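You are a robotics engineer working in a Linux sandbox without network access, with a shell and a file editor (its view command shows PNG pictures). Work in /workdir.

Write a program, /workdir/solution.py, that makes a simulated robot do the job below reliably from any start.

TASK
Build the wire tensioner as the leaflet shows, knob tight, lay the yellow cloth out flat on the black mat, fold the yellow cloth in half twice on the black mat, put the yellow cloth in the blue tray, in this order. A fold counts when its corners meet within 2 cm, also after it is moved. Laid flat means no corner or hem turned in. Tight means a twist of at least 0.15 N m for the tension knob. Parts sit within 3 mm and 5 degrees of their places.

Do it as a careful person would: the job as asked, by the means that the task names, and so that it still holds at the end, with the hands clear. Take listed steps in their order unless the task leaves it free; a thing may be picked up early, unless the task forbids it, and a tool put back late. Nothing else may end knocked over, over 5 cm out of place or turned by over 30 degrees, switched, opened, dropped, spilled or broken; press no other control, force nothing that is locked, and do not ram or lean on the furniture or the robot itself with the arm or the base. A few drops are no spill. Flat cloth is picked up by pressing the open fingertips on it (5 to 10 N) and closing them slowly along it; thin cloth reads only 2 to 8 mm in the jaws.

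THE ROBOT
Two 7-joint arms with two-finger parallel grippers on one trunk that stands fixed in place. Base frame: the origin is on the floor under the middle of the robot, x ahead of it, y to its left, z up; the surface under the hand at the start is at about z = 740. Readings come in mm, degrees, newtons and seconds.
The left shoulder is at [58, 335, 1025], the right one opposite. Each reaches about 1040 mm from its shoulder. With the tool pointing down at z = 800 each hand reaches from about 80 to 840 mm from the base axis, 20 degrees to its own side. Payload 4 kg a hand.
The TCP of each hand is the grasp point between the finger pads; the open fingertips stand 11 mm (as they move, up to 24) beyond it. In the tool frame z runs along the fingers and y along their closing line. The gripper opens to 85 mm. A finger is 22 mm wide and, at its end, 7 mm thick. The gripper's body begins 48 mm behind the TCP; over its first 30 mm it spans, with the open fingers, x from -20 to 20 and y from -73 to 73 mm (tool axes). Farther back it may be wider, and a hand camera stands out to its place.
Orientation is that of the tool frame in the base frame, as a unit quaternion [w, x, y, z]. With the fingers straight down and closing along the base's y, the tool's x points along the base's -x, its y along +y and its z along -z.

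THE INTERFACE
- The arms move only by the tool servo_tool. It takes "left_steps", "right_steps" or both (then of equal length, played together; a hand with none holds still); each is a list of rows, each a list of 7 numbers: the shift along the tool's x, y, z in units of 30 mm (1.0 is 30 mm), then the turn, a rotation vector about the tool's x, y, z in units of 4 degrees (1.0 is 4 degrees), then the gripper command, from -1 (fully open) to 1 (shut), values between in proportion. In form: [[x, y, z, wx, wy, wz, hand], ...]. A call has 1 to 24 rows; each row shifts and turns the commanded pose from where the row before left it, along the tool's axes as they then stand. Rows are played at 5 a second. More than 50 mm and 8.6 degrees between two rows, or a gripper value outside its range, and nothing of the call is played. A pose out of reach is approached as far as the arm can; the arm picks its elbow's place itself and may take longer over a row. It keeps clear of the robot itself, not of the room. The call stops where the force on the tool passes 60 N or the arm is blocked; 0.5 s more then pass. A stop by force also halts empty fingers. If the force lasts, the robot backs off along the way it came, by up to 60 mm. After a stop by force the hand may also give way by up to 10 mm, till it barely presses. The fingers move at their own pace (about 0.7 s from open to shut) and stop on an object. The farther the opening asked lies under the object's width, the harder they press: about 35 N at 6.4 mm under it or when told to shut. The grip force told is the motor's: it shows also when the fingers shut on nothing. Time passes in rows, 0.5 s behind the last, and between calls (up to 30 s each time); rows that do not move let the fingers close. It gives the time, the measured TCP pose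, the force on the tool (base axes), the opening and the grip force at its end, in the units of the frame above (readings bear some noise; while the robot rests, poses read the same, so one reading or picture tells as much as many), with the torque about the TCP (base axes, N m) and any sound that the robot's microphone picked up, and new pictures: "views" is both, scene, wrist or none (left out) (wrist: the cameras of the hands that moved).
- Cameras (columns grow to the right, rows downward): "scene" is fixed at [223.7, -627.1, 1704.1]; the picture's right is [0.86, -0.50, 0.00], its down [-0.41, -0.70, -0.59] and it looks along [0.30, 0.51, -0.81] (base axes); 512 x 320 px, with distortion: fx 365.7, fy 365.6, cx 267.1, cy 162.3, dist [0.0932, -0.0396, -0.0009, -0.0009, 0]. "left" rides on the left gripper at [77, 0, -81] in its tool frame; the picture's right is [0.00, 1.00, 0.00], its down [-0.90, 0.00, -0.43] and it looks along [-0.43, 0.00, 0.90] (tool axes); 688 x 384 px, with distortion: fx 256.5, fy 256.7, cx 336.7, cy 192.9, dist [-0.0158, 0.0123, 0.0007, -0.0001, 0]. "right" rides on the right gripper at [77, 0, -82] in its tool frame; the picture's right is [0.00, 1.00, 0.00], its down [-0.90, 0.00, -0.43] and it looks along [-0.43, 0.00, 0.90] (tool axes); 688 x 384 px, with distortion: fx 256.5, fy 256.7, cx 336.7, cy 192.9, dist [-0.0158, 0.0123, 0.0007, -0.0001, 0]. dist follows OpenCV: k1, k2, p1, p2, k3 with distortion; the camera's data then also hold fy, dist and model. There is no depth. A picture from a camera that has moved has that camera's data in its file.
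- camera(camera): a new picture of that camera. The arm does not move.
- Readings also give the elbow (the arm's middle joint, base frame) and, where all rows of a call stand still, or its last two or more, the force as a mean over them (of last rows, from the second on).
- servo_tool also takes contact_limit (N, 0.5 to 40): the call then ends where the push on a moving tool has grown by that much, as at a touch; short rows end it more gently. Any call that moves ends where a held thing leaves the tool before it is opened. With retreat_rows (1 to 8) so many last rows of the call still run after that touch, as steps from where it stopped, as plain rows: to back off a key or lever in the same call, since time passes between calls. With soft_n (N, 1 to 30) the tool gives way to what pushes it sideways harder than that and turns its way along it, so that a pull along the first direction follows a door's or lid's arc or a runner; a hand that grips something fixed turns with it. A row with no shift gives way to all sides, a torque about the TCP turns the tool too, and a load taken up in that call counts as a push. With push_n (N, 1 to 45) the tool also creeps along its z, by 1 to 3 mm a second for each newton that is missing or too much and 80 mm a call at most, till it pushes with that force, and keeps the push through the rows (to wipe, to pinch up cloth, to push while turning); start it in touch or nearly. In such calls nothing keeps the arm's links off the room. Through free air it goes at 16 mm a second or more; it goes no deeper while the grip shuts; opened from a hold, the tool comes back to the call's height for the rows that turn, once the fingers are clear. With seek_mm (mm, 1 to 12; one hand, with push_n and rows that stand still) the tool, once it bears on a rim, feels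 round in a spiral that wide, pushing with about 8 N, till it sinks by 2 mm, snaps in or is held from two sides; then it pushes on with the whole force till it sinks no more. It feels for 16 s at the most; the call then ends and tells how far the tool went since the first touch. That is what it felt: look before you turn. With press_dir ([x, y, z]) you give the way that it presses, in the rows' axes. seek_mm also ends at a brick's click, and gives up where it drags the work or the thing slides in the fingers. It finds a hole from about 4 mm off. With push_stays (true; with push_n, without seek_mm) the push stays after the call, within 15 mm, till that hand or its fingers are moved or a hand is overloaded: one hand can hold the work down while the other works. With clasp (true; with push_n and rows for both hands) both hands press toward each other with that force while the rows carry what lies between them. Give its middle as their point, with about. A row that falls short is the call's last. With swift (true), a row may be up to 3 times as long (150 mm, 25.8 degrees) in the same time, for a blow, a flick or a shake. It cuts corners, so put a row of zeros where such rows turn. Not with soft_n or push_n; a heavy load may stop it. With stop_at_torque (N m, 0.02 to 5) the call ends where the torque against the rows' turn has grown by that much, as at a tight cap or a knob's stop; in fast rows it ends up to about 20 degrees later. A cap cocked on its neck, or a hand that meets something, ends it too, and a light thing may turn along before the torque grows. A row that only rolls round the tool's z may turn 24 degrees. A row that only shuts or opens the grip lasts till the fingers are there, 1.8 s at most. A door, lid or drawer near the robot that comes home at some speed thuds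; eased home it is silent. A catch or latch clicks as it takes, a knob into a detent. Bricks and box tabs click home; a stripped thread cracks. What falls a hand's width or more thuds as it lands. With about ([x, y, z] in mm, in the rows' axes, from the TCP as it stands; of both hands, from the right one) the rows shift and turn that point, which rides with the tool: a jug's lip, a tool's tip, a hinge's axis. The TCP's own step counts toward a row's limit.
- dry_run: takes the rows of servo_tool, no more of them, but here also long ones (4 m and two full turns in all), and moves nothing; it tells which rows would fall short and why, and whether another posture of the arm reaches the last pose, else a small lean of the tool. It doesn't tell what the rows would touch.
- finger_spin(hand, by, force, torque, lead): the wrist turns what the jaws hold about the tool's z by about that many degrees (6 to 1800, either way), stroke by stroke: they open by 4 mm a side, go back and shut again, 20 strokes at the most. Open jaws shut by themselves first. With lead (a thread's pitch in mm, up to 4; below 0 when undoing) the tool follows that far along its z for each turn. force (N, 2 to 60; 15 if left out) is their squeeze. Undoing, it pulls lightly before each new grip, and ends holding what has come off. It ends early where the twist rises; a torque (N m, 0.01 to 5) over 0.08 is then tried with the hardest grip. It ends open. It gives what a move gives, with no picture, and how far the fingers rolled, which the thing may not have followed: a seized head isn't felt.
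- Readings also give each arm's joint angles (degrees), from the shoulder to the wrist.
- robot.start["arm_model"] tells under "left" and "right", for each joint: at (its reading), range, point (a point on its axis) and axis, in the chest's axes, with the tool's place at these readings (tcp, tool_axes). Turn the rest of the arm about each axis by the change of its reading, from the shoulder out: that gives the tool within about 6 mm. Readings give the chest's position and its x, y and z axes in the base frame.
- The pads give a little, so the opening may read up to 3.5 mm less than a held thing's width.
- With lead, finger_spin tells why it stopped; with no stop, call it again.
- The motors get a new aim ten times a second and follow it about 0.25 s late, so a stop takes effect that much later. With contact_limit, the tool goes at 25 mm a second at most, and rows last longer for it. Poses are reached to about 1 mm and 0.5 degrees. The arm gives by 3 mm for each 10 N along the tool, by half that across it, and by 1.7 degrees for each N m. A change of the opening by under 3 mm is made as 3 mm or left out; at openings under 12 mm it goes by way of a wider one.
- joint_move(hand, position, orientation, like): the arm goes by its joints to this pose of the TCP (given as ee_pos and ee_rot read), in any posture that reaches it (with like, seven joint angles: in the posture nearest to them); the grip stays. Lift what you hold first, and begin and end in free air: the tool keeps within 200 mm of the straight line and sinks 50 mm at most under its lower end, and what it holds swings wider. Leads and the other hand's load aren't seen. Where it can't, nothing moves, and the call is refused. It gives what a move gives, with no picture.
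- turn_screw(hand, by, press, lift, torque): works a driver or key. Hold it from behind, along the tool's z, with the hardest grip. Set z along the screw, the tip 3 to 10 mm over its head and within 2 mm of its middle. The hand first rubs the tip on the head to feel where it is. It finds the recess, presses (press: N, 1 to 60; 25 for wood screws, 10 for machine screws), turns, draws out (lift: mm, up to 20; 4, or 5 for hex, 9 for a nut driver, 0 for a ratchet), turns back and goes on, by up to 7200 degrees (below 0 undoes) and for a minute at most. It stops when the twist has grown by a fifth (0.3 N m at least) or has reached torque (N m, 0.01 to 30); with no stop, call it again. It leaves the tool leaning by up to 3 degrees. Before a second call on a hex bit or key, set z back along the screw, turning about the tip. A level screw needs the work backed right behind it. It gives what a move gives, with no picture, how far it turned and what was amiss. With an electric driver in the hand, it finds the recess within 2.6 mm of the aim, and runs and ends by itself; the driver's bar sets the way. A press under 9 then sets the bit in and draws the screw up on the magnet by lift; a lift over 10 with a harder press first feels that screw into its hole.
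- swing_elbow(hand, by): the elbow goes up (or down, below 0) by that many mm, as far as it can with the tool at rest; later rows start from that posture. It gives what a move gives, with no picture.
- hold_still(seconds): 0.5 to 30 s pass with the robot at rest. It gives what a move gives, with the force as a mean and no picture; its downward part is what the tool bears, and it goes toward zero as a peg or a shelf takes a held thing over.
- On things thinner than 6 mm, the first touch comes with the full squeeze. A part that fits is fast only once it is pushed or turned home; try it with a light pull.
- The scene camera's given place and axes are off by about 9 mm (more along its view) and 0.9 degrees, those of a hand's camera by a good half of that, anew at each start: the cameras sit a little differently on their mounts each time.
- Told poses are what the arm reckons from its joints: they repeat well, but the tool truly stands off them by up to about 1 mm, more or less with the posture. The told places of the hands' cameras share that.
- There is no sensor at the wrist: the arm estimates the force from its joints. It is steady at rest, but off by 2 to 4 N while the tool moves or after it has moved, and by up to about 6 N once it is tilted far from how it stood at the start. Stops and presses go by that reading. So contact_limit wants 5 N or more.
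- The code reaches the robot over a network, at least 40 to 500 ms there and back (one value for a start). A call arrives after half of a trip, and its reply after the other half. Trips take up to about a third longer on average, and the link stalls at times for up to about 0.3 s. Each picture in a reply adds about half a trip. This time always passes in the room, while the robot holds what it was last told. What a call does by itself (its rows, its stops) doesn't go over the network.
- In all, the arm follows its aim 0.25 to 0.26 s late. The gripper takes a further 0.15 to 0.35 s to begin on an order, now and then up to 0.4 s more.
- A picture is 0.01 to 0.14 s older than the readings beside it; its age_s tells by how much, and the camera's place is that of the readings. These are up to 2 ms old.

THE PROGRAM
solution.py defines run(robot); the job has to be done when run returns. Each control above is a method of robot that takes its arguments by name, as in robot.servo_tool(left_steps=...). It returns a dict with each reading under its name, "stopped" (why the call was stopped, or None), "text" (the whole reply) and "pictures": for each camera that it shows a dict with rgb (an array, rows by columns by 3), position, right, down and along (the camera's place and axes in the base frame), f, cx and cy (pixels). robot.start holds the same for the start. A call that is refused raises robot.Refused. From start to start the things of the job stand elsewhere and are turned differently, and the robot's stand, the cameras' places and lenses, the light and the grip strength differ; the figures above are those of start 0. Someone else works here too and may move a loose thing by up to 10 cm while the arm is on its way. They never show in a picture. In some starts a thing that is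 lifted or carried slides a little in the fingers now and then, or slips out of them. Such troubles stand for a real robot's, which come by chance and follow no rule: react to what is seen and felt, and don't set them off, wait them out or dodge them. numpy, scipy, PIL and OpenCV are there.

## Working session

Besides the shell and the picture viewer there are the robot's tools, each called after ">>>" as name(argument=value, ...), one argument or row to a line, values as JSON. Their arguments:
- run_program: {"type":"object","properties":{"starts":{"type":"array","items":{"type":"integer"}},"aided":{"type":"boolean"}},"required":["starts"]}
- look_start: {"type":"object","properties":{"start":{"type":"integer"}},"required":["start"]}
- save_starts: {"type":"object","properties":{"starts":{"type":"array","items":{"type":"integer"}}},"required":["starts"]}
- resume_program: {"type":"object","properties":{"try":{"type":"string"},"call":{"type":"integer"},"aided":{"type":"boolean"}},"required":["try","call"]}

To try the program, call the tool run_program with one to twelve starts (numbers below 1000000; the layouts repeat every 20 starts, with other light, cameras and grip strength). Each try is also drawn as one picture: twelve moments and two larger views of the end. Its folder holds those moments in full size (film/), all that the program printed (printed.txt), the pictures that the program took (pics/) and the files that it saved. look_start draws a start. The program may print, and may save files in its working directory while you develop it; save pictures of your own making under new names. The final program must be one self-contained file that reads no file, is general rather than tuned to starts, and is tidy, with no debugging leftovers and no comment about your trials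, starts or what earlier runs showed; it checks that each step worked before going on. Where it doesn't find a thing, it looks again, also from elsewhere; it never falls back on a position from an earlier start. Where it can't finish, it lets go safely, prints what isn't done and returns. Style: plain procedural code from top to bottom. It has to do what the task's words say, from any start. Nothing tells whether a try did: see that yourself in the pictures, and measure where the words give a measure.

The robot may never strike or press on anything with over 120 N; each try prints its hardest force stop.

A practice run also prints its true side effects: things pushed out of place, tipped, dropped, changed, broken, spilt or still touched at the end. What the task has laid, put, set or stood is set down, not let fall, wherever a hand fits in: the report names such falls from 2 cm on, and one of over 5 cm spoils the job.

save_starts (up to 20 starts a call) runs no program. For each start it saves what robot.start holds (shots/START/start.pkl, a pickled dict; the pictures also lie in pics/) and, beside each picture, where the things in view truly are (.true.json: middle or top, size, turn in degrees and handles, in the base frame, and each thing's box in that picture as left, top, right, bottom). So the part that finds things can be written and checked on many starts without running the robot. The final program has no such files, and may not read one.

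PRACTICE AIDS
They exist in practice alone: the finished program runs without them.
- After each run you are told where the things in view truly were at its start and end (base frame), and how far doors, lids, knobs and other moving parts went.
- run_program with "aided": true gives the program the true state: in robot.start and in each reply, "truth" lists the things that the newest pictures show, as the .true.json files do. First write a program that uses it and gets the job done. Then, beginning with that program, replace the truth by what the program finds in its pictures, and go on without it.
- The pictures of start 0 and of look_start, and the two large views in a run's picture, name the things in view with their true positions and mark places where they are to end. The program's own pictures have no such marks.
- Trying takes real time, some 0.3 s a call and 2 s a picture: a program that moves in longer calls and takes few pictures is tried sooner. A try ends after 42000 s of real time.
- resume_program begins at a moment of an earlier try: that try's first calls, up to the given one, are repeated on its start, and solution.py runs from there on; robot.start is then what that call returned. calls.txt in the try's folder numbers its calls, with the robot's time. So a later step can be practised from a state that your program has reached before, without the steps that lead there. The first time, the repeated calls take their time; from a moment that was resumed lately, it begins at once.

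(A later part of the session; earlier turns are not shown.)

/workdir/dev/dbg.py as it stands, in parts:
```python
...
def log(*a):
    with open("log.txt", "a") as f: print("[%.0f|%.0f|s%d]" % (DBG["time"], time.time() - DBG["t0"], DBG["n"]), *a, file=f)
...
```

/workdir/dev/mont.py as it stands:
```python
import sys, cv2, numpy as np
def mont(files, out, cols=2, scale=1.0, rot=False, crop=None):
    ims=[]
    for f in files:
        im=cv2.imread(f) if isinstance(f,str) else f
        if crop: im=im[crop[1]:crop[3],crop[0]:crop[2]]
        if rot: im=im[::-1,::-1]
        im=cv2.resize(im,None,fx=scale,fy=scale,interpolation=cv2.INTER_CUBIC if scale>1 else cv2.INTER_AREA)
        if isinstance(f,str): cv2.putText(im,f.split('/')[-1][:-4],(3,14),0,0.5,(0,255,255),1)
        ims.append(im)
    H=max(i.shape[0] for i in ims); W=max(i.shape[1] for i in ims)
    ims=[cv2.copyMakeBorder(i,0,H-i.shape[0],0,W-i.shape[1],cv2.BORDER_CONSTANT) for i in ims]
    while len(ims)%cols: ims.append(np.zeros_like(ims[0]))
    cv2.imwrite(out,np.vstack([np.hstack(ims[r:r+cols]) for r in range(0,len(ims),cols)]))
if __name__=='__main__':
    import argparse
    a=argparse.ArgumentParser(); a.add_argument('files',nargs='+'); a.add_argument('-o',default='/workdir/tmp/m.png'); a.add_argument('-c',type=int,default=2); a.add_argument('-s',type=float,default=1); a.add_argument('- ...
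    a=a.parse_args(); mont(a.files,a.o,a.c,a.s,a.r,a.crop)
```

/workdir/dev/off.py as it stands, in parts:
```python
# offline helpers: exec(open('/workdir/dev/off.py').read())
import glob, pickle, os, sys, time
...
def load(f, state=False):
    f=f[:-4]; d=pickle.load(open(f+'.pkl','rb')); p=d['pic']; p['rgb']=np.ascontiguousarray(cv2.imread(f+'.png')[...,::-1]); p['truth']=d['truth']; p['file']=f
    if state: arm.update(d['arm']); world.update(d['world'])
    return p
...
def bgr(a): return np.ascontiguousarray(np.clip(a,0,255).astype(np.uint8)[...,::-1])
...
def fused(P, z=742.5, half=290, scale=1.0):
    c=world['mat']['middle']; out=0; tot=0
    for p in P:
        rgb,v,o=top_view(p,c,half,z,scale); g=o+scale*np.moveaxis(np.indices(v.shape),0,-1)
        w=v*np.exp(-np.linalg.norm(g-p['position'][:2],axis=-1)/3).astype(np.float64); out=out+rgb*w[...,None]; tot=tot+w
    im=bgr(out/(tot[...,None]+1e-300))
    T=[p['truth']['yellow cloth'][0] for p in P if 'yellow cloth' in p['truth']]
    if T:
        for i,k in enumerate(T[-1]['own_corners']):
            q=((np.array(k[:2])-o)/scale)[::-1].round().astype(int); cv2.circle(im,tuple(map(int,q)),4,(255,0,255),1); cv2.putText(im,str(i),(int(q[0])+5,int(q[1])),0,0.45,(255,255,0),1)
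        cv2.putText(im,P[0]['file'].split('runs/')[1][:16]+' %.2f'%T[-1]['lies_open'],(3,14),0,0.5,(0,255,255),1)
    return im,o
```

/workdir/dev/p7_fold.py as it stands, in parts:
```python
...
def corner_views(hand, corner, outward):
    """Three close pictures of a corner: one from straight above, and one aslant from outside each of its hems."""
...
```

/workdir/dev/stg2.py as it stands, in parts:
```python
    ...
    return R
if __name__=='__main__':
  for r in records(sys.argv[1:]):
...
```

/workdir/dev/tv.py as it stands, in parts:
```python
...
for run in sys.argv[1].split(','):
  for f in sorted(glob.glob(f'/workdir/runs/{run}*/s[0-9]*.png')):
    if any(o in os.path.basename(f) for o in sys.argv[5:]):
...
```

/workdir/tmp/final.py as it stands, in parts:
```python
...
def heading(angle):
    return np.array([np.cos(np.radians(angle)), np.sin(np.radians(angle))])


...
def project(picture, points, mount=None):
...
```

View /workdir/tmp/m.png

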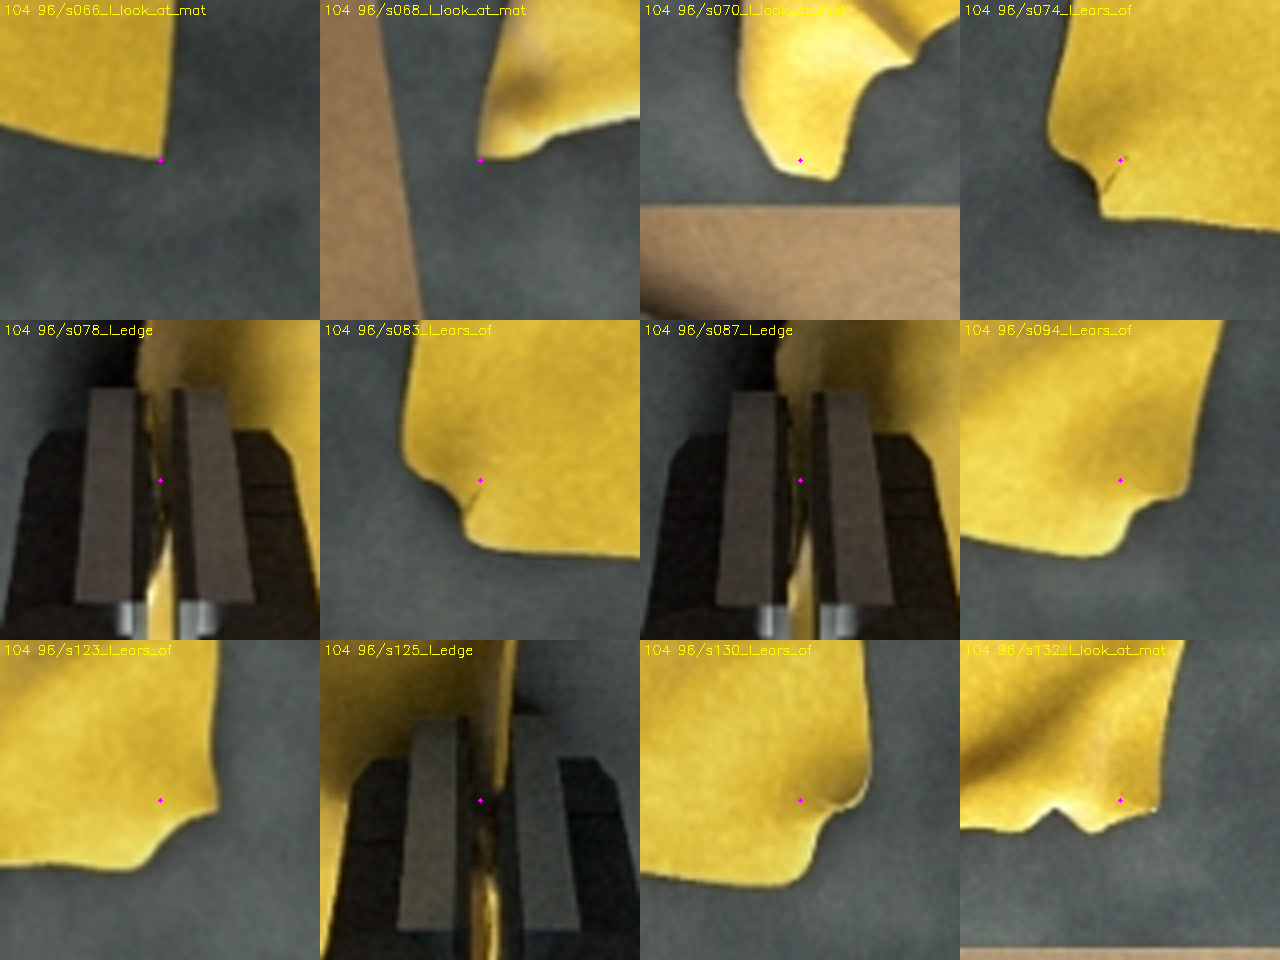

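```bash
cd /workdir/dev; sed -n '1,60p;238,432p' p6_handling.py
```

```text
# ---------------------------------------------------------------- handling the cloth

PINCH_GAP, PINCH_INSET, PINCH_FORCE = 48.0, 12, 9.0
ROUNDS = 60


def pinch_from(place, direction, share=1.0, gap=PINCH_GAP):
    """A pinch with one fingertip at this place and the other a gap away; share is how much of the way the first one sweeps."""
    return {"at": place + gap / 2 * unit(direction), "line": bearing(direction), "gap": gap, "share": share}


def pinch_along_hem(stretch, inward):
    """A pinch that gathers the corner at the start of a stretch of outline along its hem."""
    along = unit(stretch[PINCH_INSET + 48] - stretch[PINCH_INSET])
    return pinch_from(stretch[PINCH_INSET] + 9 * unit(inward - along * (inward @ along)), along)


def pinch_across_tip(outline, index, gap=PINCH_GAP):
    """A pinch that takes a point of the outline from both sides."""
    before, after = outline.take([index - 35, index + 35], 0, mode="wrap")
    across = unit(after - before)
    inward = heading(bearing(across) + 90)
    middle = (before + after) / 2
    middle = middle + max(20 - (middle - outline[index]) @ inward, 0) * inward
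    return pinch_from(middle - gap / 2 * across, across, 0.5, gap)


def room_at(xy, yaw, gap):
    """The least distance from a hand that works on the mat here to the things that stand round it."""
    low, tall = foot_obstacles()
    return room_for_hand(xy, yaw, gap, low + [(world["rims"], 8)], tall + [(world["leaflet"], -35)])


def fit_hand(hand, pinch, turn, goal):
    """The pinch with a yaw at which this hand can make it and then bring it, turned by so much, to the goal; or None."""
    options = []
    for yaw in np.arange(-540, 540, 180) + (pinch["line"] + 90) % 180:
        strain = max(abs(yaw - middle_yaw(hand, pinch["at"])), abs(yaw + turn - middle_yaw(hand, goal)))
        room = room_at(pinch["at"], yaw, pinch["gap"])
        if strain < 163 and room > 4 and reaches(hand, tip_pose(hand, pinch["at"], 0, yaw, level=True)):
            room = min(room, *(room_at(goal + (x, 0), yaw + turn, pinch["gap"]) for x in (-40, 0, 40)))
            options.append((strain + 4 * max(25 - room, 0), yaw))
    return dict(pinch, yaw=min(options)[1]) if options else None


def sweep_jaws(pinches, opening, force):
    """Shut or open the jaws slowly with the fingertips pressed on the cloth, each finger going its share of the way."""
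    steps = {}
    for hand, pinch in pinches.items():
        shares = np.concatenate([np.zeros(3), np.linspace(0, 1, 12), [1]])
        gaps = (pinch["gap"] + 6) * shares if opening else pinch["gap"] * (1 - shares)
        drift = (pinch["share"] - 0.5) * np.sign(heading(pinch["line"]) @ heading(pinch["yaw"] + 90))
        steps[hand + "_steps"] = [[0.0, float(drift * (before - gap) / 30), 0.0, 0.0, 0.0, 0.0, grip_for(gap)]
                                  for before, gap in zip(gaps, gaps[1:])]
        arm[hand]["grip"] = grip_for(gaps[-1])
    if note(bot.servo_tool(**steps, push_n=force))["stopped"]:
        set_jaws({hand: pinch["gap"] * opening for hand, pinch in pinches.items()}, 5)

def cloth_middle(depth, width, way):
    """Where the middle of a cloth this deep and wide should lie: on the mat, with room ahead of the hem that is held."""
    mat = world["mat"]
    play = np.maximum((mat["sides"] - (depth, width)) / 2 - 16, 0)
    wanted = (min(mat["middle"][0] + way * (150 - depth / 2), 560), max(mat["middle"][1] + 15, 30))
    return np.clip(wanted, mat["middle"] - play, mat["middle"] + play)


def plan_spread(pinches, inward, depth, ridges=False):
    """Share two pinches out between the hands, so that the cloth, which lies inward of them, can be laid along x; or None.

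    With ridges, the pinches gather the cloth along the direction in which it is laid."""
    for first, second in sorted((pinches, pinches[::-1]), key=lambda pair: -pair[0]["at"][1]):
        turn = wrap(90 - bearing(first["at"] - second["at"]))
        way = -np.sign(heading(bearing(inward) + turn)[0])
        middle = cloth_middle(depth, LONG_SIDE + SHORT_SIDE - depth, way) if depth >= SHORT_SIDE else cloth_middle(360, 400, 0)
        fitted = {hand: fit_hand(hand, pinch, turn, middle + (way * (depth / 2 - 30), 150 * SIDE[hand]))
                  for hand, pinch in zip(HANDS, (first, second))}
        if abs(turn) < 115 and all(fitted.values()):
            return {"pinches": fitted, "turn": turn, "way": way, "middle": middle, "depth": depth, "ridges": ridges}
    return None


def pair_poses(middle, half, turn, height, yaws, level=False, lean=(0.0, 0.0)):
    """Poses for both hands, half this far to either side of a middle; unturned, the left one lies toward +y."""
    return {hand: tip_pose(hand, middle + half * heading(turn + 90 * SIDE[hand]), height, yaws[hand] + turn, level, lean) for hand in HANDS}


def held_pair():
    """The middle between both hands' fingertips, half their distance, how far the pair is turned, and their yaws if it were not."""
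    left, right = map(fingertips, HANDS)
    turn = wrap(bearing(left - right) - 90)
    return (left + right) / 2, distance(left, right) / 2, turn, {hand: arm[hand]["pose"][3] - turn for hand in HANDS}


def lift_pair(goal, goal_turn, height, taut):
    """Raise the cloth between both hands and bring it, hanging free, over the goal. Returns whether they still hold it.

    If it slips from one hand before it has left the mat, the other lays it back."""
    middle, half, turn, yaws = held_pair()
    via = (middle + world["mat"]["middle"]) / 2 if distance(middle, goal) > 150 else middle
    count, lying = int(abs(goal_turn - turn) // 25) + 1, pair_poses(middle, half, turn, 6, yaws)
    half += taut
    stations = [pair_poses((middle + via) / 2, half, turn, 0.45 * height, yaws), pair_poses(via, half, turn, height, yaws)]
    for share in np.arange(1, count + 1) / count:
        stations.append(pair_poses(via + share * (goal - via), half, turn + share * (goal_turn - turn), height, yaws))
    if carry(stations, 35):
        return True
    if arm["left"]["pose"][2] < world["mat_z"] + 0.85 * height:
        follow({hand: [lying[hand]] for hand in HANDS}, 25)
    return False


def draw_taut(height, longest):
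    """Draw the hands apart, at most this far, till the cloth pulls. Returns half the distance at which it is just taut."""
    middle, half, turn, yaws = held_pair()
    if 2 * half < longest:
        follow({hand: [pose] for hand, pose in pair_poses(middle, longest / 2, turn, height, yaws).items()}, 4, contact_limit=5)
    log("taut", round(half), round(held_pair()[1]), round(longest / 2), [(arm[h]["force"][1], arm[h]["gap"]) for h in HANDS])
    return max(held_pair()[1] - 8, half)


def spread(job):
    """Lift the cloth by two pinches, touch it down on a shallow slope and trail it out over the mat.

    Returns whether it was held by the ends of a diagonal."""
    pinches, depth, ridges, forward = job["pinches"], job["depth"], job["ridges"], np.array([job["way"], 0.0])
    limit = 175 if job["way"] > 0 else world["mat"]["middle"][0] + 222
    start = job["middle"] - min(job["way"] * (job["middle"][0] - limit), depth / 2 + 110) * forward
    hanging = depth - PINCH_GAP - 7 if ridges else min(depth + 31, LONG_SIDE - 9)
    taut = np.clip((LONG_SIDE + SHORT_SIDE - depth - 14 - distance(*(pinch["at"] for pinch in pinches.values()))) / 2, 0, 20)
    if not (pinch_up(pinches) and lift_pair(start, 0, hanging + 16, taut if ridges else 0)):
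        let_go()
        return False
    _, half, _, yaws = held_pair()
    if ridges:
        yaws = {hand: yaw + wrap(90 - yaw, 180) for hand, yaw in yaws.items()}
    else:
        beyond = sum(PINCH_INSET + PINCH_GAP if pinch["share"] == 1 else 22 for pinch in pinches.values())
        half = draw_taut(hanging + 16, np.hypot(LONG_SIDE, SHORT_SIDE) - beyond - 30)
        depth = 240 if 2 * half + beyond > 385 else LONG_SIDE if 2 * half + beyond < 318 else SHORT_SIDE
        hanging = depth - 9
        log("span", round(2 * half + beyond), job["depth"], depth)
    end = job["middle"] + (hanging - depth / 2) * forward
    while half > 80 and min(room_at(end - back * forward + (0, SIDE[hand] * half), yaws[hand], PINCH_GAP)
                            for hand in HANDS for back in (0, 50)) < 6:
        half -= 10

    def poses(stations):
        return [pair_poses(end - back * forward, half, 0, height, yaws, height < 50, lean_toward(forward, lean))
                for back, height, lean in stations]

    run = distance(start, end)
    trailing = poses([(run, hanging + 16, 0), (0.9 * hanging + 0.1 * run, hanging - 14, 0), (55, 45, 0), (0, 28, 0)])
    landing = poses([(0, 24, 25), (4, 7, 25), (7, 5, 12), (7, 4, 0)] if ridges else [(-4, 3, 0)])
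    if not (carry(trailing, 25) and carry(landing, 8)):
        let_go()
        return False
    sweep_jaws(pinches, True, 3)
    world["last held"] = [end + (depth - hanging) * forward + (0, SIDE[hand] * half) for hand in HANDS]
    return depth < SHORT_SIDE


def press_and_draw(spots, shifts, force=6):
    """Press each hand's shut fingers on a spot of the cloth and draw it along the mat."""
    pinches = {hand: fit_hand(hand, {"at": spots[hand], "line": bearing(shifts[hand]), "gap": 0}, 0, spots[hand] + shifts[hand])
               for hand in HANDS}
    if all(pinches.values()) and hover(pinches, 28):
        follow({hand: [tip_pose(hand, spots[hand], 1, pinches[hand]["yaw"], level=True)] for hand in HANDS}, 5, contact_limit=8)
        paths = {hand: [arm[hand]["pose"]] * 3 + [arm[hand]["pose"] + np.pad(shifts[hand], (0, 4))] for hand in HANDS}
        follow(paths, 4, push_n=force)
        log("drawn", [arm[h]["force"] for h in HANDS])
    else: log("hover missed in draw", pinches)


def pull_hem(outline, far):
    """Press the shut fingers on both corners of the far or the near hem and draw the slack out of the cloth."""
    corners = corners_of(outline)
    ends = corners[[2, 1]] if far else corners[[3, 0]]
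    across = unit(ends[0] - ends[1])
    outward = heading(bearing(across) + (-90 if far else 90))
    lacking = np.maximum(np.tile(full_sides(outline), 2) - sides_of(outline) - 4, 0)
    room = world["mat"]["sides"][0] / 2 - ((ends - world["mat"]["middle"]) @ outward).max()
    overhang = max(8 - within_rectangle(corners[[3, 0]] if far else corners[[2, 1]], world["mat"]).min(), 0)
    pull = np.clip(lacking[::2].max() + 25 + overhang, 8, max(room - 10, 8)) * outward
    widen = min(lacking[1 if far else 3] / 2 + 2, 15) * across
    spots = {hand: end - 11 * outward - 14 * SIDE[hand] * across for hand, end in zip(HANDS, ends)}
    press_and_draw(spots, {hand: pull + SIDE[hand] * widen for hand in HANDS})


def just_held(tip):
    return any(distance(tip["at"], place) < 75 for place in world["last held"])


def hem_spread(outline, tips):
    """The spread by the stretch of outline that looks most like a whole hem, or None."""
    jobs = []
    wide_open = area_of(outline) > 0.7 * LONG_SIDE * SHORT_SIDE
    for first in tips:
        for last in tips:
            stretch = stretch_of(outline, first, last)
            chord = distance(first["at"], last["at"])
            if not (170 < chord < LONG_SIDE + 15 and len(stretch) < min(1.6 * chord, LONG_SIDE + 40)):
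                continue
            inward = inward_of(stretch)
            length = min((LONG_SIDE, SHORT_SIDE), key=lambda side: abs(side - len(stretch) + 3))
            bulge = -((stretch - stretch[0]) @ inward).min()
            score = 1 / (1 + ((length - len(stretch)) / 50) ** 2 + (bulge / 25) ** 2)
            ridges = wide_open and chord > length - 45 and all(65 < tip["angle"] < 115 and tip["blunt"] < 10 for tip in (first, last))
            pinches = []
            for tip, way in ((first, 1), (last, -1)):
                score *= np.sqrt(tip["score"]) * (0.65 if just_held(tip) else 1.0)
                hem, side = (outline.take(tip["index"] + sense * np.arange(70), 0, mode="wrap") for sense in (way, -way))
                if ridges:
                    pinches.append(pinch_along_hem(side, hem[-1] - hem[0]))
                elif distance(hem[60], side[60]) < 62:
                    pinches.append(pinch_across_tip(outline, tip["index"]))
                else:
                    pinches.append(pinch_along_hem(hem, inward))
            job = plan_spread(pinches, inward, LONG_SIDE + SHORT_SIDE - length, ridges)
            if job:
                jobs.append(dict(job, score=score * (1 - abs(job["turn"]) / 1000)))
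    return max(jobs, key=lambda job: job["score"], default=None)


def diagonal_spread(outline):
    """The spread by the two ends of the cloth if it lies stretched out from corner to corner, or None."""
    apart = np.linalg.norm(outline[::3, None] - outline[None, ::3], axis=-1)
    ends = 3 * np.array(np.unravel_index(apart.argmax(), apart.shape))
    if apart.max() < 365:
        return None
    across = heading(bearing(outline[ends[0]] - outline[ends[1]]) + 90)
    pinches = [pinch_across_tip(outline, end) for end in ends]
    return plan_spread(pinches, across * -np.sign(across[0]), 240) or plan_spread(pinches, across * np.sign(across[0]), 240)


def drape_by_tip(outline, tips, skip):
    """Drape the cloth from one of its tips, the most corner-like but for so many. Returns whether a hand could get at one."""
    tips = [tip for tip in tips if not just_held(tip)] or tips
    tips = sorted(tips, key=lambda tip: -tip["score"])
    for tip in tips[skip % len(tips):] + tips if tips else []:
        for hand in HANDS:
            end, way = drape_line(hand)
            turn = wrap(bearing(-way) - bearing(tip["inward"]))
            pinch = fit_hand(hand, pinch_across_tip(outline, tip["index"]), turn, end)
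            if pinch:
                park(HANDS[hand == "left"])
                if pinch_up({hand: pinch}):
                    drape(hand, pinch["yaw"] + turn, 440)
                else:
                    let_go()
                return True
    return False
```

```bash
cd /workdir/dev; cat off.py; cat > cv.py <<'E'
# cv.py RUNS half zoom first last : corner views, three to a row pair
exec(open('/workdir/dev/off.py').read())
import re
def triples(runs):
    out=[]
    for run in runs.split(','):
        for d in sorted(glob.glob(f'/workdir/runs/{run}*')):
            fs=sorted(glob.glob(d+'/s*corner_views.png'))
            out+= [fs[i:i+3] for i in range(0,len(fs),3)]
    return out
if __name__=='__main__':
    H=int(sys.argv[2]); Z=float(sys.argv[3]); ims=[]
    T=triples(sys.argv[1]); print(len(T))
    for n,fs in list(enumerate(T))[int(sys.argv[4]):int(sys.argv[5])]:
        for f in fs:
            p=load(f,True); c=np.array(p['truth']['yellow cloth'][0]['own_corners']); q=project(p,c); m=q.mean(0)
            im=bgr(cv2.resize(cv2.getRectSubPix(p['rgb'],(2*H,2*H),tuple(map(float,m))),None,fx=Z,fy=Z,interpolation=cv2.INTER_CUBIC))
            for k in range(4): cv2.circle(im,tuple(int(v) for v in (q[k]-m+H)*Z),2,(255,0,255),-1)
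            cv2.putText(im,'%d '%n+f.split('runs/')[1].replace('_start',' ')[4:-17]+' %.0f'%np.linalg.norm(c[:,None]-c,axis=2).max(),(3,14),0,0.45,(255,255,255),1); ims.append(im)
    mont(ims,'/workdir/tmp/m.png',6)
E
python3 cv.py 104 44 3 0 12
```

```text
# offline helpers: exec(open('/workdir/dev/off.py').read())
import glob, pickle, os, sys, time
sys.path.insert(0,'/workdir/dev')
for _f in sorted(glob.glob('/workdir/dev/p[0-9]*.py')): exec(compile(open(_f).read(),_f,'exec'))
from mont import mont
np.set_printoptions(precision=2, suppress=True, linewidth=200)
def log(*a): print(*a)
def load(f, state=False):
    f=f[:-4]; d=pickle.load(open(f+'.pkl','rb')); p=d['pic']; p['rgb']=np.ascontiguousarray(cv2.imread(f+'.png')[...,::-1]); p['truth']=d['truth']; p['file']=f
    if state: arm.update(d['arm']); world.update(d['world'])
    return p
def pics(run, pat, state=False): return [load(f,state) for f in sorted(glob.glob(f'/workdir/runs/{run}/s[0-9]*{pat}*.png'))]
def bgr(a): return np.ascontiguousarray(np.clip(a,0,255).astype(np.uint8)[...,::-1])
import json
def start_pic(i,h='right'):
    s=pickle.load(open(f'/workdir/shots/{i}/start.pkl','rb')); p=dict(s['pictures'][h]); p.update(hand=h,gap=85.,file=f'shots/{i}')
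    T={}
    for x in json.load(open(f'/workdir/shots/{i}/pics/000_{h}.true.json'))['things']: T.setdefault(x['name'],[]).append(x)
    p['truth']=T; return p
def calib(r):
    for h in HANDS: arm[h]['mount']=np.zeros(6)
    world['mat']=find_mat(pics(r,'wide'))
    for h in HANDS: arm[h]['mount']=fit_mount(pics(r,h[0]+'_cal')+pics(r,h[0]+'_wide'))[0]
def fused(P, z=742.5, half=290, scale=1.0):
    c=world['mat']['middle']; out=0; tot=0
    for p in P:
        rgb,v,o=top_view(p,c,half,z,scale); g=o+scale*np.moveaxis(np.indices(v.shape),0,-1)
        w=v*np.exp(-np.linalg.norm(g-p['position'][:2],axis=-1)/3).astype(np.float64); out=out+rgb*w[...,None]; tot=tot+w
    im=bgr(out/(tot[...,None]+1e-300))
    T=[p['truth']['yellow cloth'][0] for p in P if 'yellow cloth' in p['truth']]
    if T:
        for i,k in enumerate(T[-1]['own_corners']):
            q=((np.array(k[:2])-o)/scale)[::-1].round().astype(int); cv2.circle(im,tuple(map(int,q)),4,(255,0,255),1); cv2.putText(im,str(i),(int(q[0])+5,int(q[1])),0,0.45,(255,255,0),1)
        cv2.putText(im,P[0]['file'].split('runs/')[1][:16]+' %.2f'%T[-1]['lies_open'],(3,14),0,0.5,(0,255,255),1)
    return im,o
31
```

View /workdir/tmp/m.png

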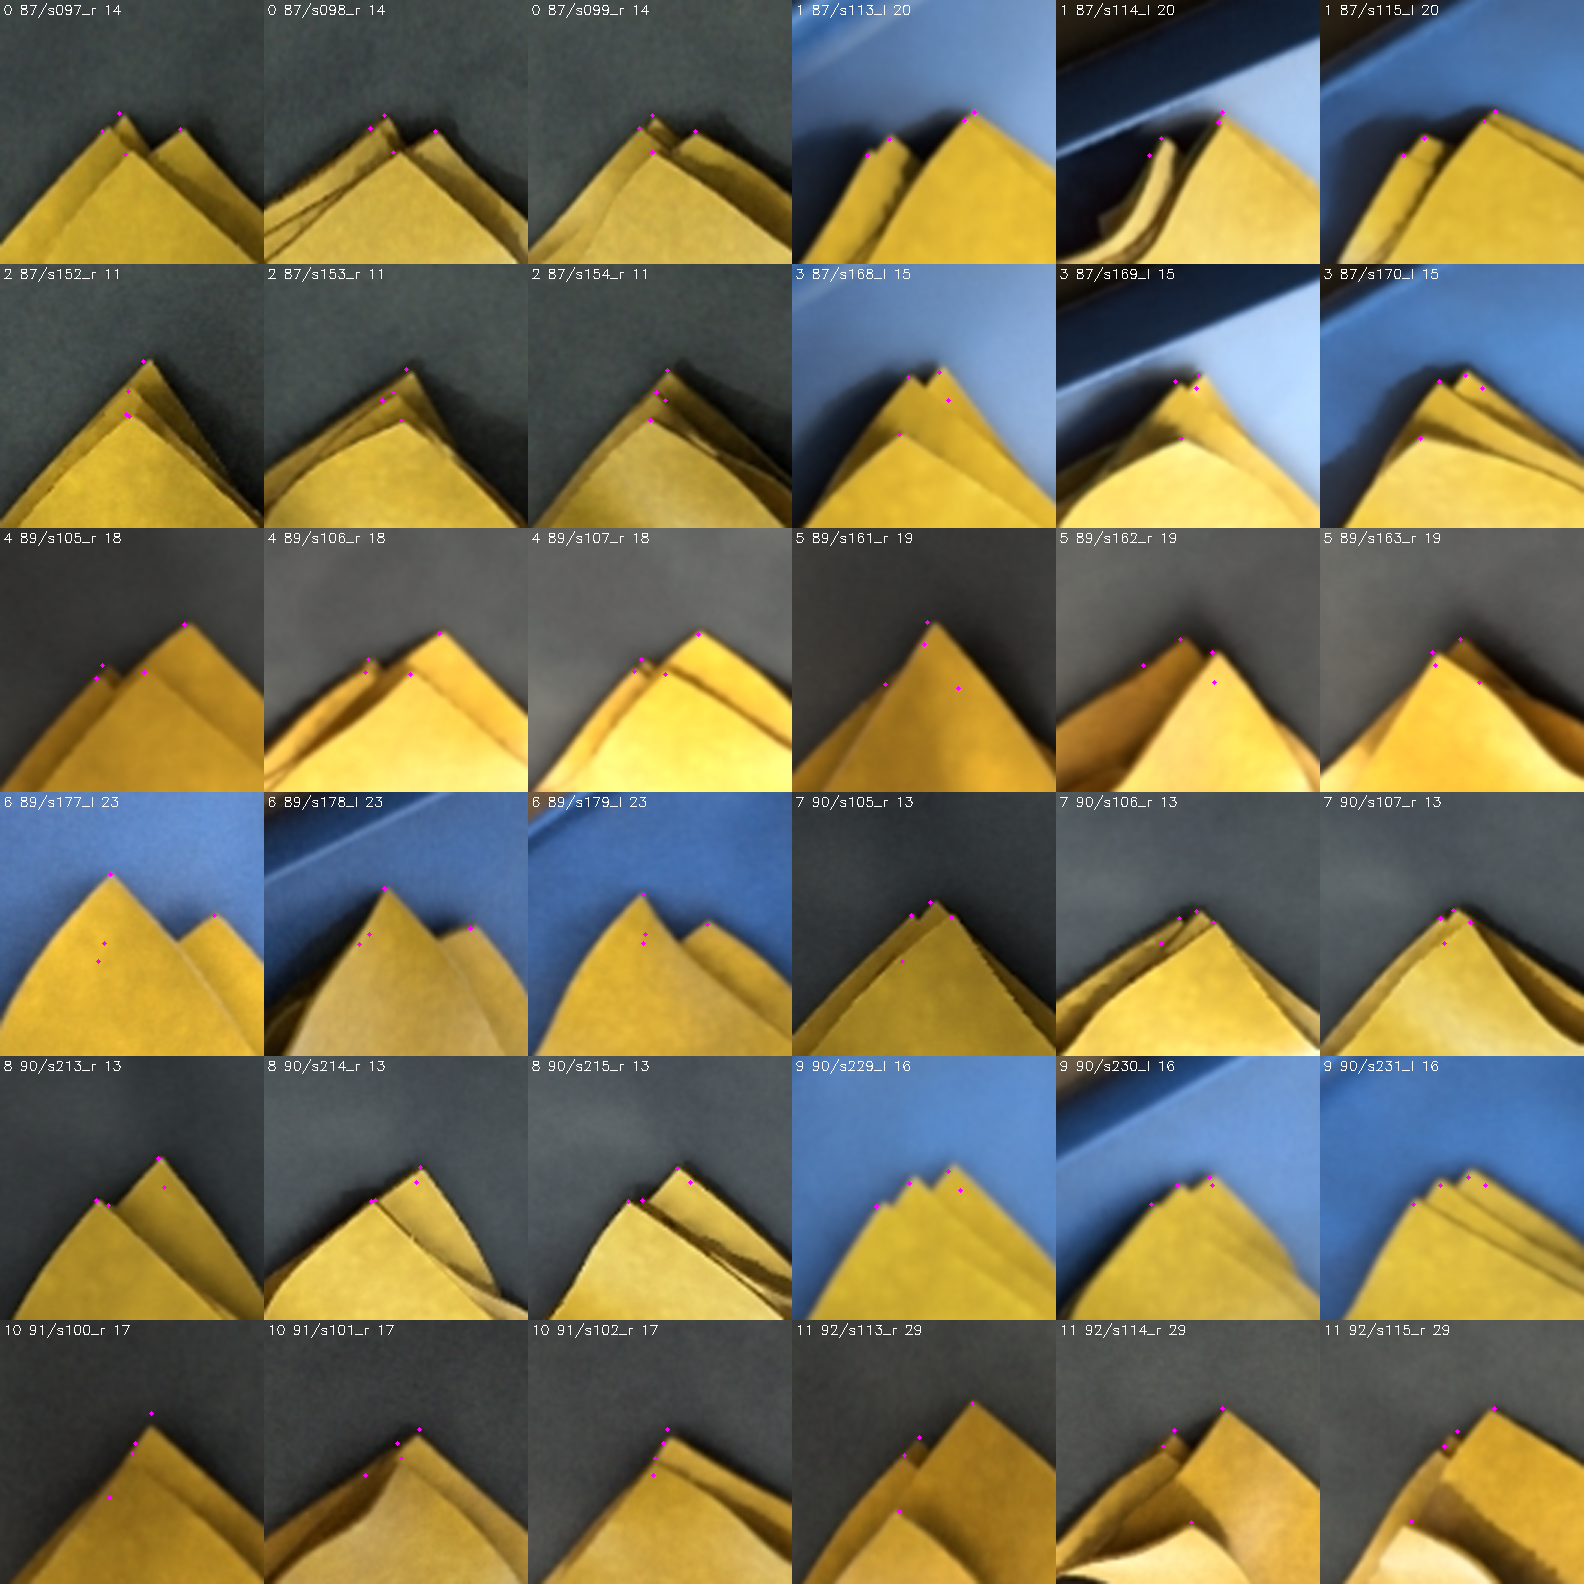

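```bash
cd /workdir/dev; python3 cv.py 104 44 2.6 12 31
```

```text
31
```

View /workdir/tmp/m.png

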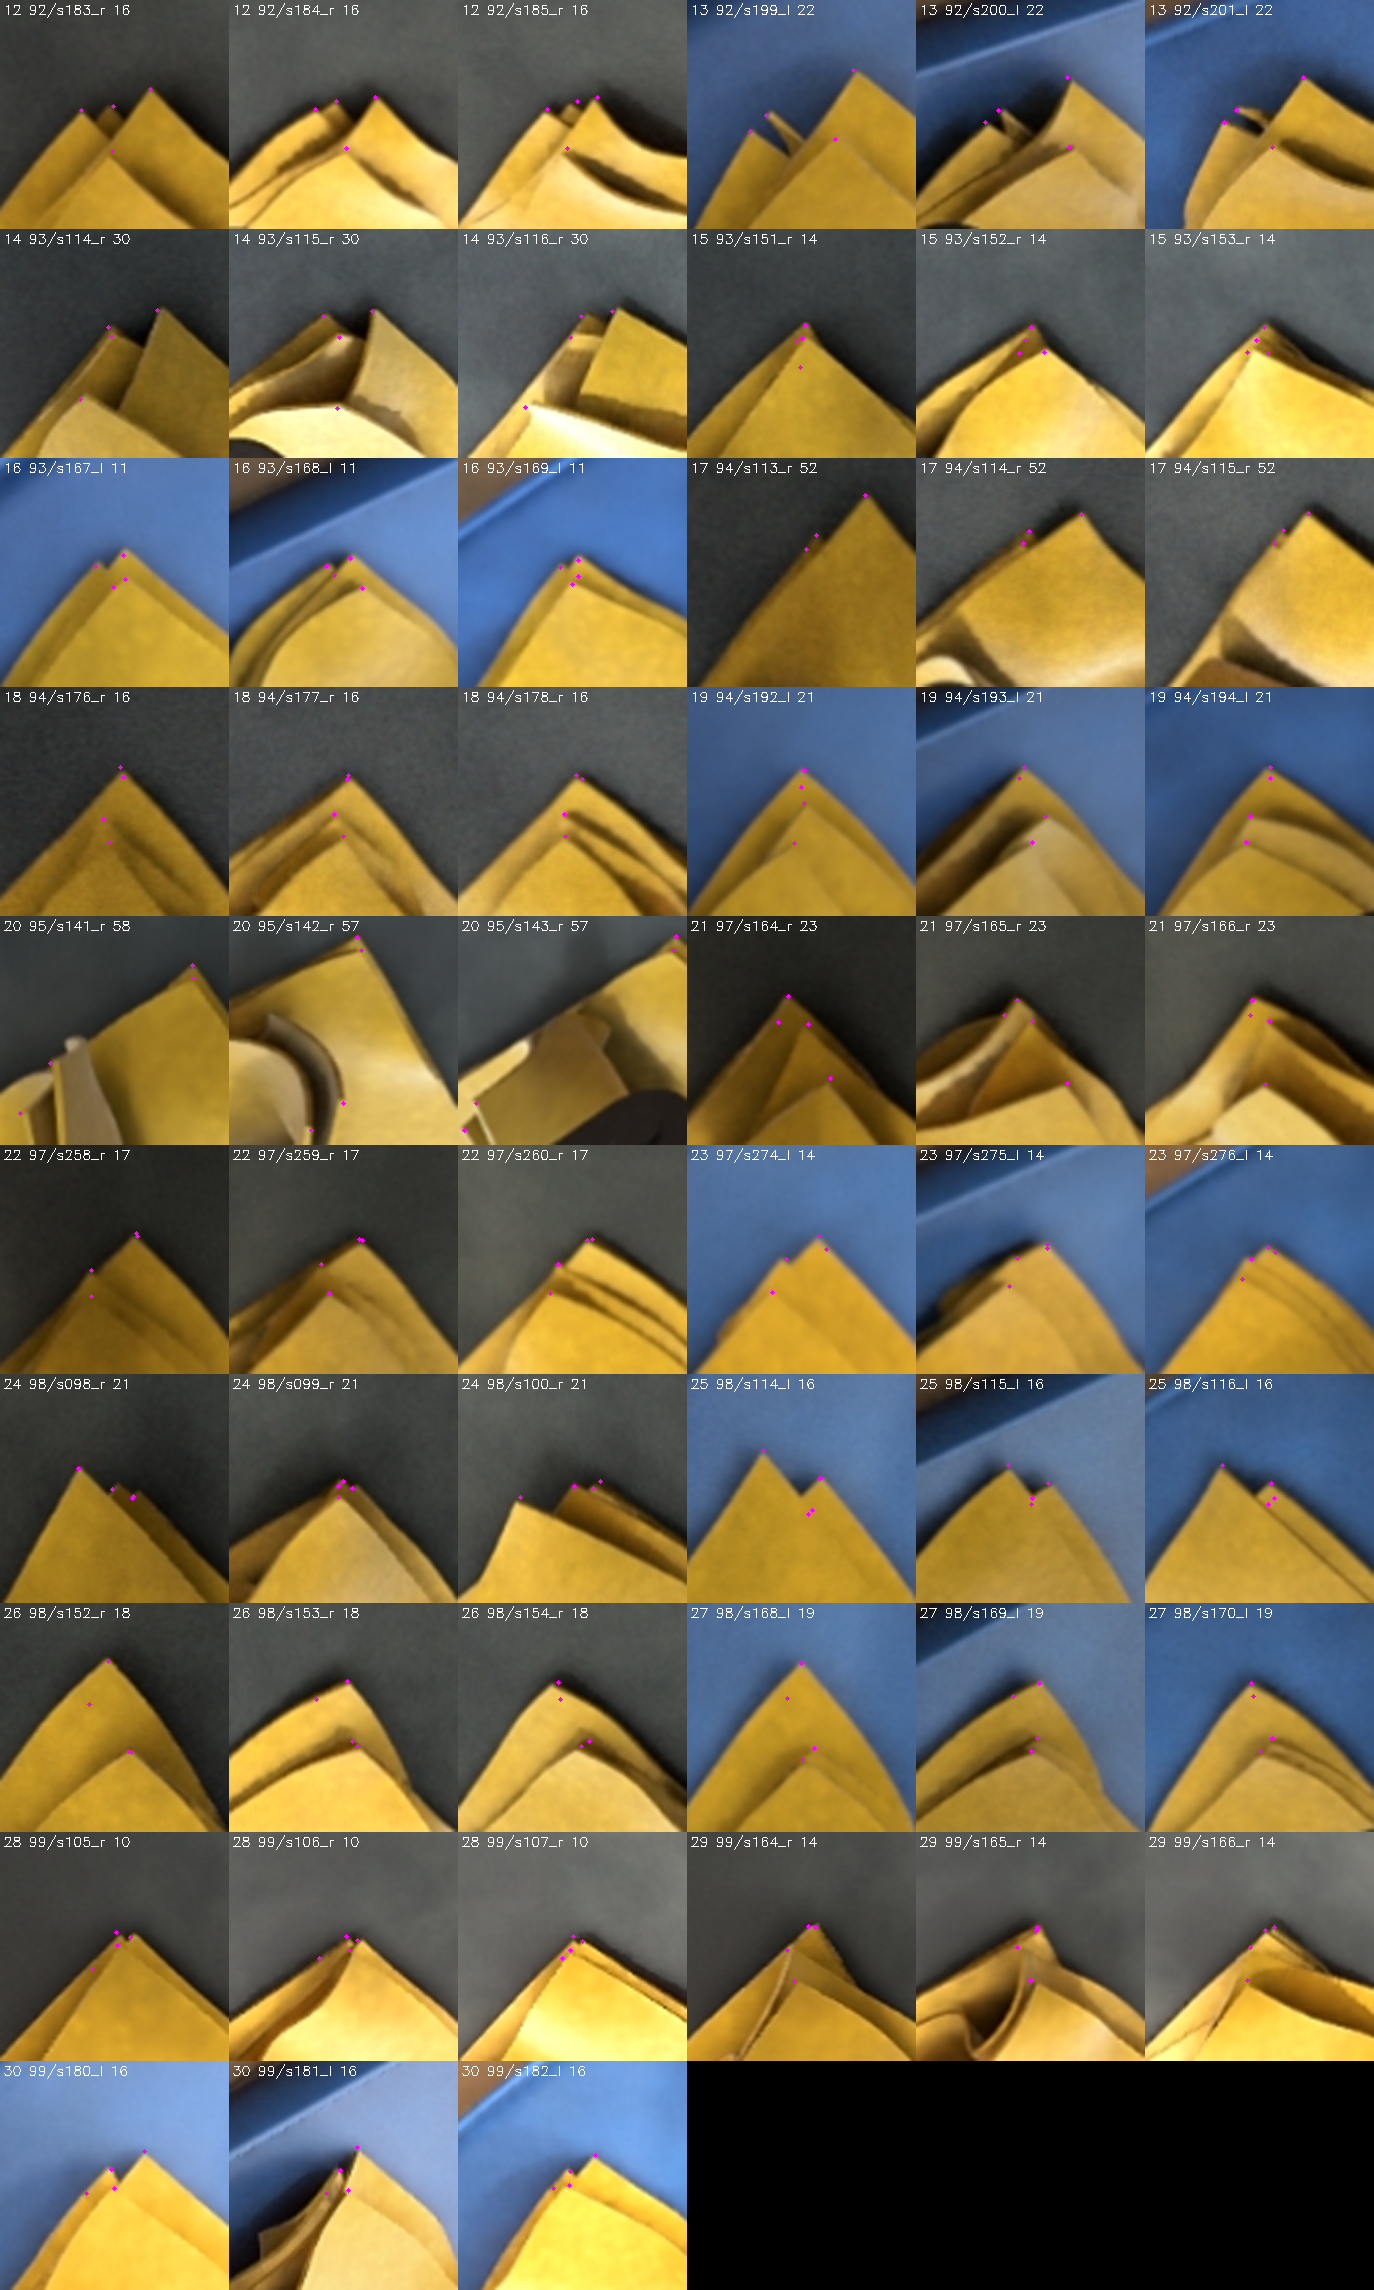

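```bash
cd /workdir/dev; sed -n '/^def project/,/^def rectangle_of/p' p1_core.py | head -120; sed -n '/^def yellow_in/,/^def area_of/p' p5_cloth.py
```

```text
def project(picture, points, mount=None):
    place, axes = camera_frame(picture, mount)
    seen = (np.asarray(points, float) - place) @ axes
    depth = np.maximum(seen[..., 2], 1.0)
    x, y = np.clip(seen[..., 0] / depth, -2, 2), np.clip(seen[..., 1] / depth, -2, 2)
    k1, k2, p1, p2, k3 = picture["dist"]
    r2 = x * x + y * y
    scale = 1 + r2 * (k1 + r2 * (k2 + r2 * k3))
    u = x * scale + 2 * p1 * x * y + p2 * (r2 + 2 * x * x)
    v = y * scale + p1 * (r2 + 2 * y * y) + 2 * p2 * x * y
    return np.stack([picture["f"] * u + picture["cx"], picture["fy"] * v + picture["cy"]], -1)


def rays(picture, pixels, mount=None):
    """The camera's place and the directions in which it sees these pixels."""
    place, axes = camera_frame(picture, mount)
    lens = np.array([[picture["f"], 0, picture["cx"]], [0, picture["fy"], picture["cy"]], [0, 0, 1]])
    flat = cv2.undistortPoints(np.asarray(pixels, float).reshape(-1, 1, 2), lens, np.asarray(picture["dist"], float))
    return place, np.column_stack([flat.reshape(-1, 2), np.ones(len(flat))]) @ axes.T


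def on_level(picture, pixels, z, mount=None):
    place, directions = rays(picture, pixels, mount)
    return place + directions * ((z - place[2]) / directions[:, 2])[:, None]


def with_z(points, z):
    points = np.asarray(points, float)
    return np.concatenate([points[..., :2], np.full(points.shape[:-1] + (1,), float(z))], -1)


def sample(image, pixels):
    pixels = np.asarray(pixels, np.float32)
    grid = pixels.reshape(-1, pixels.shape[-2], 2)
    values = cv2.remap(image, grid[..., 0], grid[..., 1], cv2.INTER_LINEAR)
    return values.reshape(pixels.shape[:-1] + image.shape[2:])


def clear_of_fingers(picture):
    """1 where the hand's own fingers do not hide the picture."""
    height, width = picture["rgb"].shape[:2]
    mask = np.ones((height, width), np.float32)
    half = picture["gap"] / 2
    for side in (-1, 1):
        outline = [(half * 1.85 - 24, 196 + half * 0.6), (half * 2.15 + 42, 196 + half * 0.6),
                   (half * 3.3 + 70, 255 + half * 1.1), (half * 3.0 + 240, 345 + half * 0.4),
                   (half * 3.0 + 240, height), (half * 1.85 - 24, height)]
        cv2.fillPoly(mask, [np.int32([(picture["cx"] + side * u, v) for u, v in outline])], 0)
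    mask[-32:, 200:-200] = 0
    mask[[0, -1]] = 0
    mask[:, [0, -1]] = 0
    return mask


def top_view(picture, centre, half, z, scale=1.0):
    """The level z seen from straight above: rows run along x, columns along y, scale mm apart.

    Returns the colours, where they are valid, and the place of the first pixel."""
    offsets = np.arange(-half, half + scale / 2, scale)
    grid = np.stack(np.meshgrid(centre[0] + offsets, centre[1] + offsets, indexing="ij"), -1)
    pixels = project(picture, with_z(grid, z))
    return sample(picture["rgb"].astype(np.float32), pixels), sample(clear_of_fingers(picture), pixels) > 0.99, grid[0, 0]


def viewing_pose(xy, height, yaw, back=0.0):
    """The pose that holds the camera this high straight over a place, the tool tipped back by so much."""
    pose = pose_at(xy, height, yaw, lean_toward(heading(yaw), -back))
    pose[:3] -= axes_of(pose) @ [CAMERA_OFFSET, 0, -81]
    return pose
def yellow_in(picture, centre, half, z):
    """Where a top view shows the cloth's colour, where it is valid, and the place of each of its pixels."""
    rgb, valid, origin = top_view(picture, centre, half, z)
    places = origin + np.moveaxis(np.indices(valid.shape), 0, -1)
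    red, green, blue = np.moveaxis(blur(rgb, 0.7) + 4, -1, 0)
    wood = world["wood"] + 4
    yellower = green - blue * wood[1] / wood[2]
    yellow = (yellower > 0.08 * green) & (ndimage.maximum_filter(yellower, 5) > 0.2 * green) & (green - blue > 15)
    warm = (red - blue > 0.25 * red) & (red - blue > 15) & (within_rectangle(places, world["mat"]) > 5)
    past_blur = red - blue > 0.35 * ndimage.maximum_filter(red - blue, 5)
    return (yellow | warm) & past_blur & (red > green) & valid, valid, places


def cloth_in(pictures, centre, half, height=1.0):
    """The outline of the cloth, each spot taken from the nearest camera that sees it; None if there is hardly any."""
    yellow, nearest = False, np.inf
    for picture in pictures:
        seen, valid, places = yellow_in(picture, centre, half, world["mat_z"] + height)
        away = np.where(valid, np.linalg.norm(places - picture["position"][:2], axis=-1), np.inf)
        yellow, nearest = np.where(away < nearest, seen, yellow), np.minimum(away, nearest)
    patch = largest(closed(opened(yellow, 1), 3))
    return outline_of(patch, places[0, 0]) if patch.sum() > 2500 else None


def area_of(outline):
```

```bash
cd /workdir/dev; cat > cm.py <<'E'
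import sys
A=sys.argv; __name__='x'
exec(open('/workdir/dev/cv.py').read())
P=dict(sat=0.02,L=20,thr=0.45,sup=5,ridge=1.5,al=1.0,sig=0.9,keep=0.45,zp=0.003,lo=22,hi=72,mn=0.5,floor=0.002)
for a in A[4:]: k,v=a.split('='); P[k]=float(v)
def hem_starts(picture, middle):
    """How clearly a hem runs from each pixel round the middle down to the left, and down to the right."""
    shade = np.log(cv2.getRectSubPix(np.float32(picture["rgb"]) @ np.float32([1, 0.5, 0]), (161, 161), tuple(middle)) + 15)
    dv, du, dvv, duv, duu = (ndimage.gaussian_filter(shade, P['sig'], order) for order in ((1, 0), (0, 1), (2, 0), (1, 1), (0, 2)))
    clearest = np.zeros((161, 161, 2), np.float32)
    for side, sign in enumerate((-1, 1)):
        for slant in np.arange(P['lo'], P['hi']+1, 5):
            v, u = heading(sign * slant)
            across = np.hypot(v * du - u * dv, P['ridge'] * (v * v * duu - 2 * u * v * duv + u * u * dvv))
            line = np.tanh(np.maximum(across - P['al']*2 * np.abs(u * du + v * dv) - P['floor'], 0) / P['sat'])
            ray = np.zeros((61, 61), np.float32)
            cv2.line(ray, tuple(np.int32(16 * (30 + 2 * np.array([u, v])))), tuple(np.int32(16 * (30 + P['L'] * np.array([u, v])))), 1, 1, 8, 4)
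            clearest[..., side] = np.maximum(clearest[..., side], cv2.filter2D(line, -1, ray / ray.sum()))
    return clearest
ims=[]
T=triples(A[1])
for n,fs in list(enumerate(T))[int(A[2]):int(A[3])]:
    for f in fs:
        p=load(f,True); c=np.array(p['truth']['yellow cloth'][0]['own_corners']); q=project(p,c); m=q.mean(0).round()
        e=hem_starts(p,m); s=e.min(-1)
        H=44;Z=3
        im=bgr(cv2.resize(np.dstack([s**2*255,s**2*255,e.mean(-1)*160])[80-H:80+H,80-H:80+H],None,fx=Z,fy=Z,interpolation=cv2.INTER_NEAREST))
        for k in range(4): cv2.circle(im,tuple(int(v) for v in (q[k]-m+H+.5)*Z),2,(255,0,255),-1)
        cv2.putText(im,'%d'%n,(3,14),0,0.45,(255,255,255),1); ims.append(im)
mont(ims,'/workdir/tmp/m.png',6)
E
python3 cm.py 104 0 12
```

```text
(no output)
```

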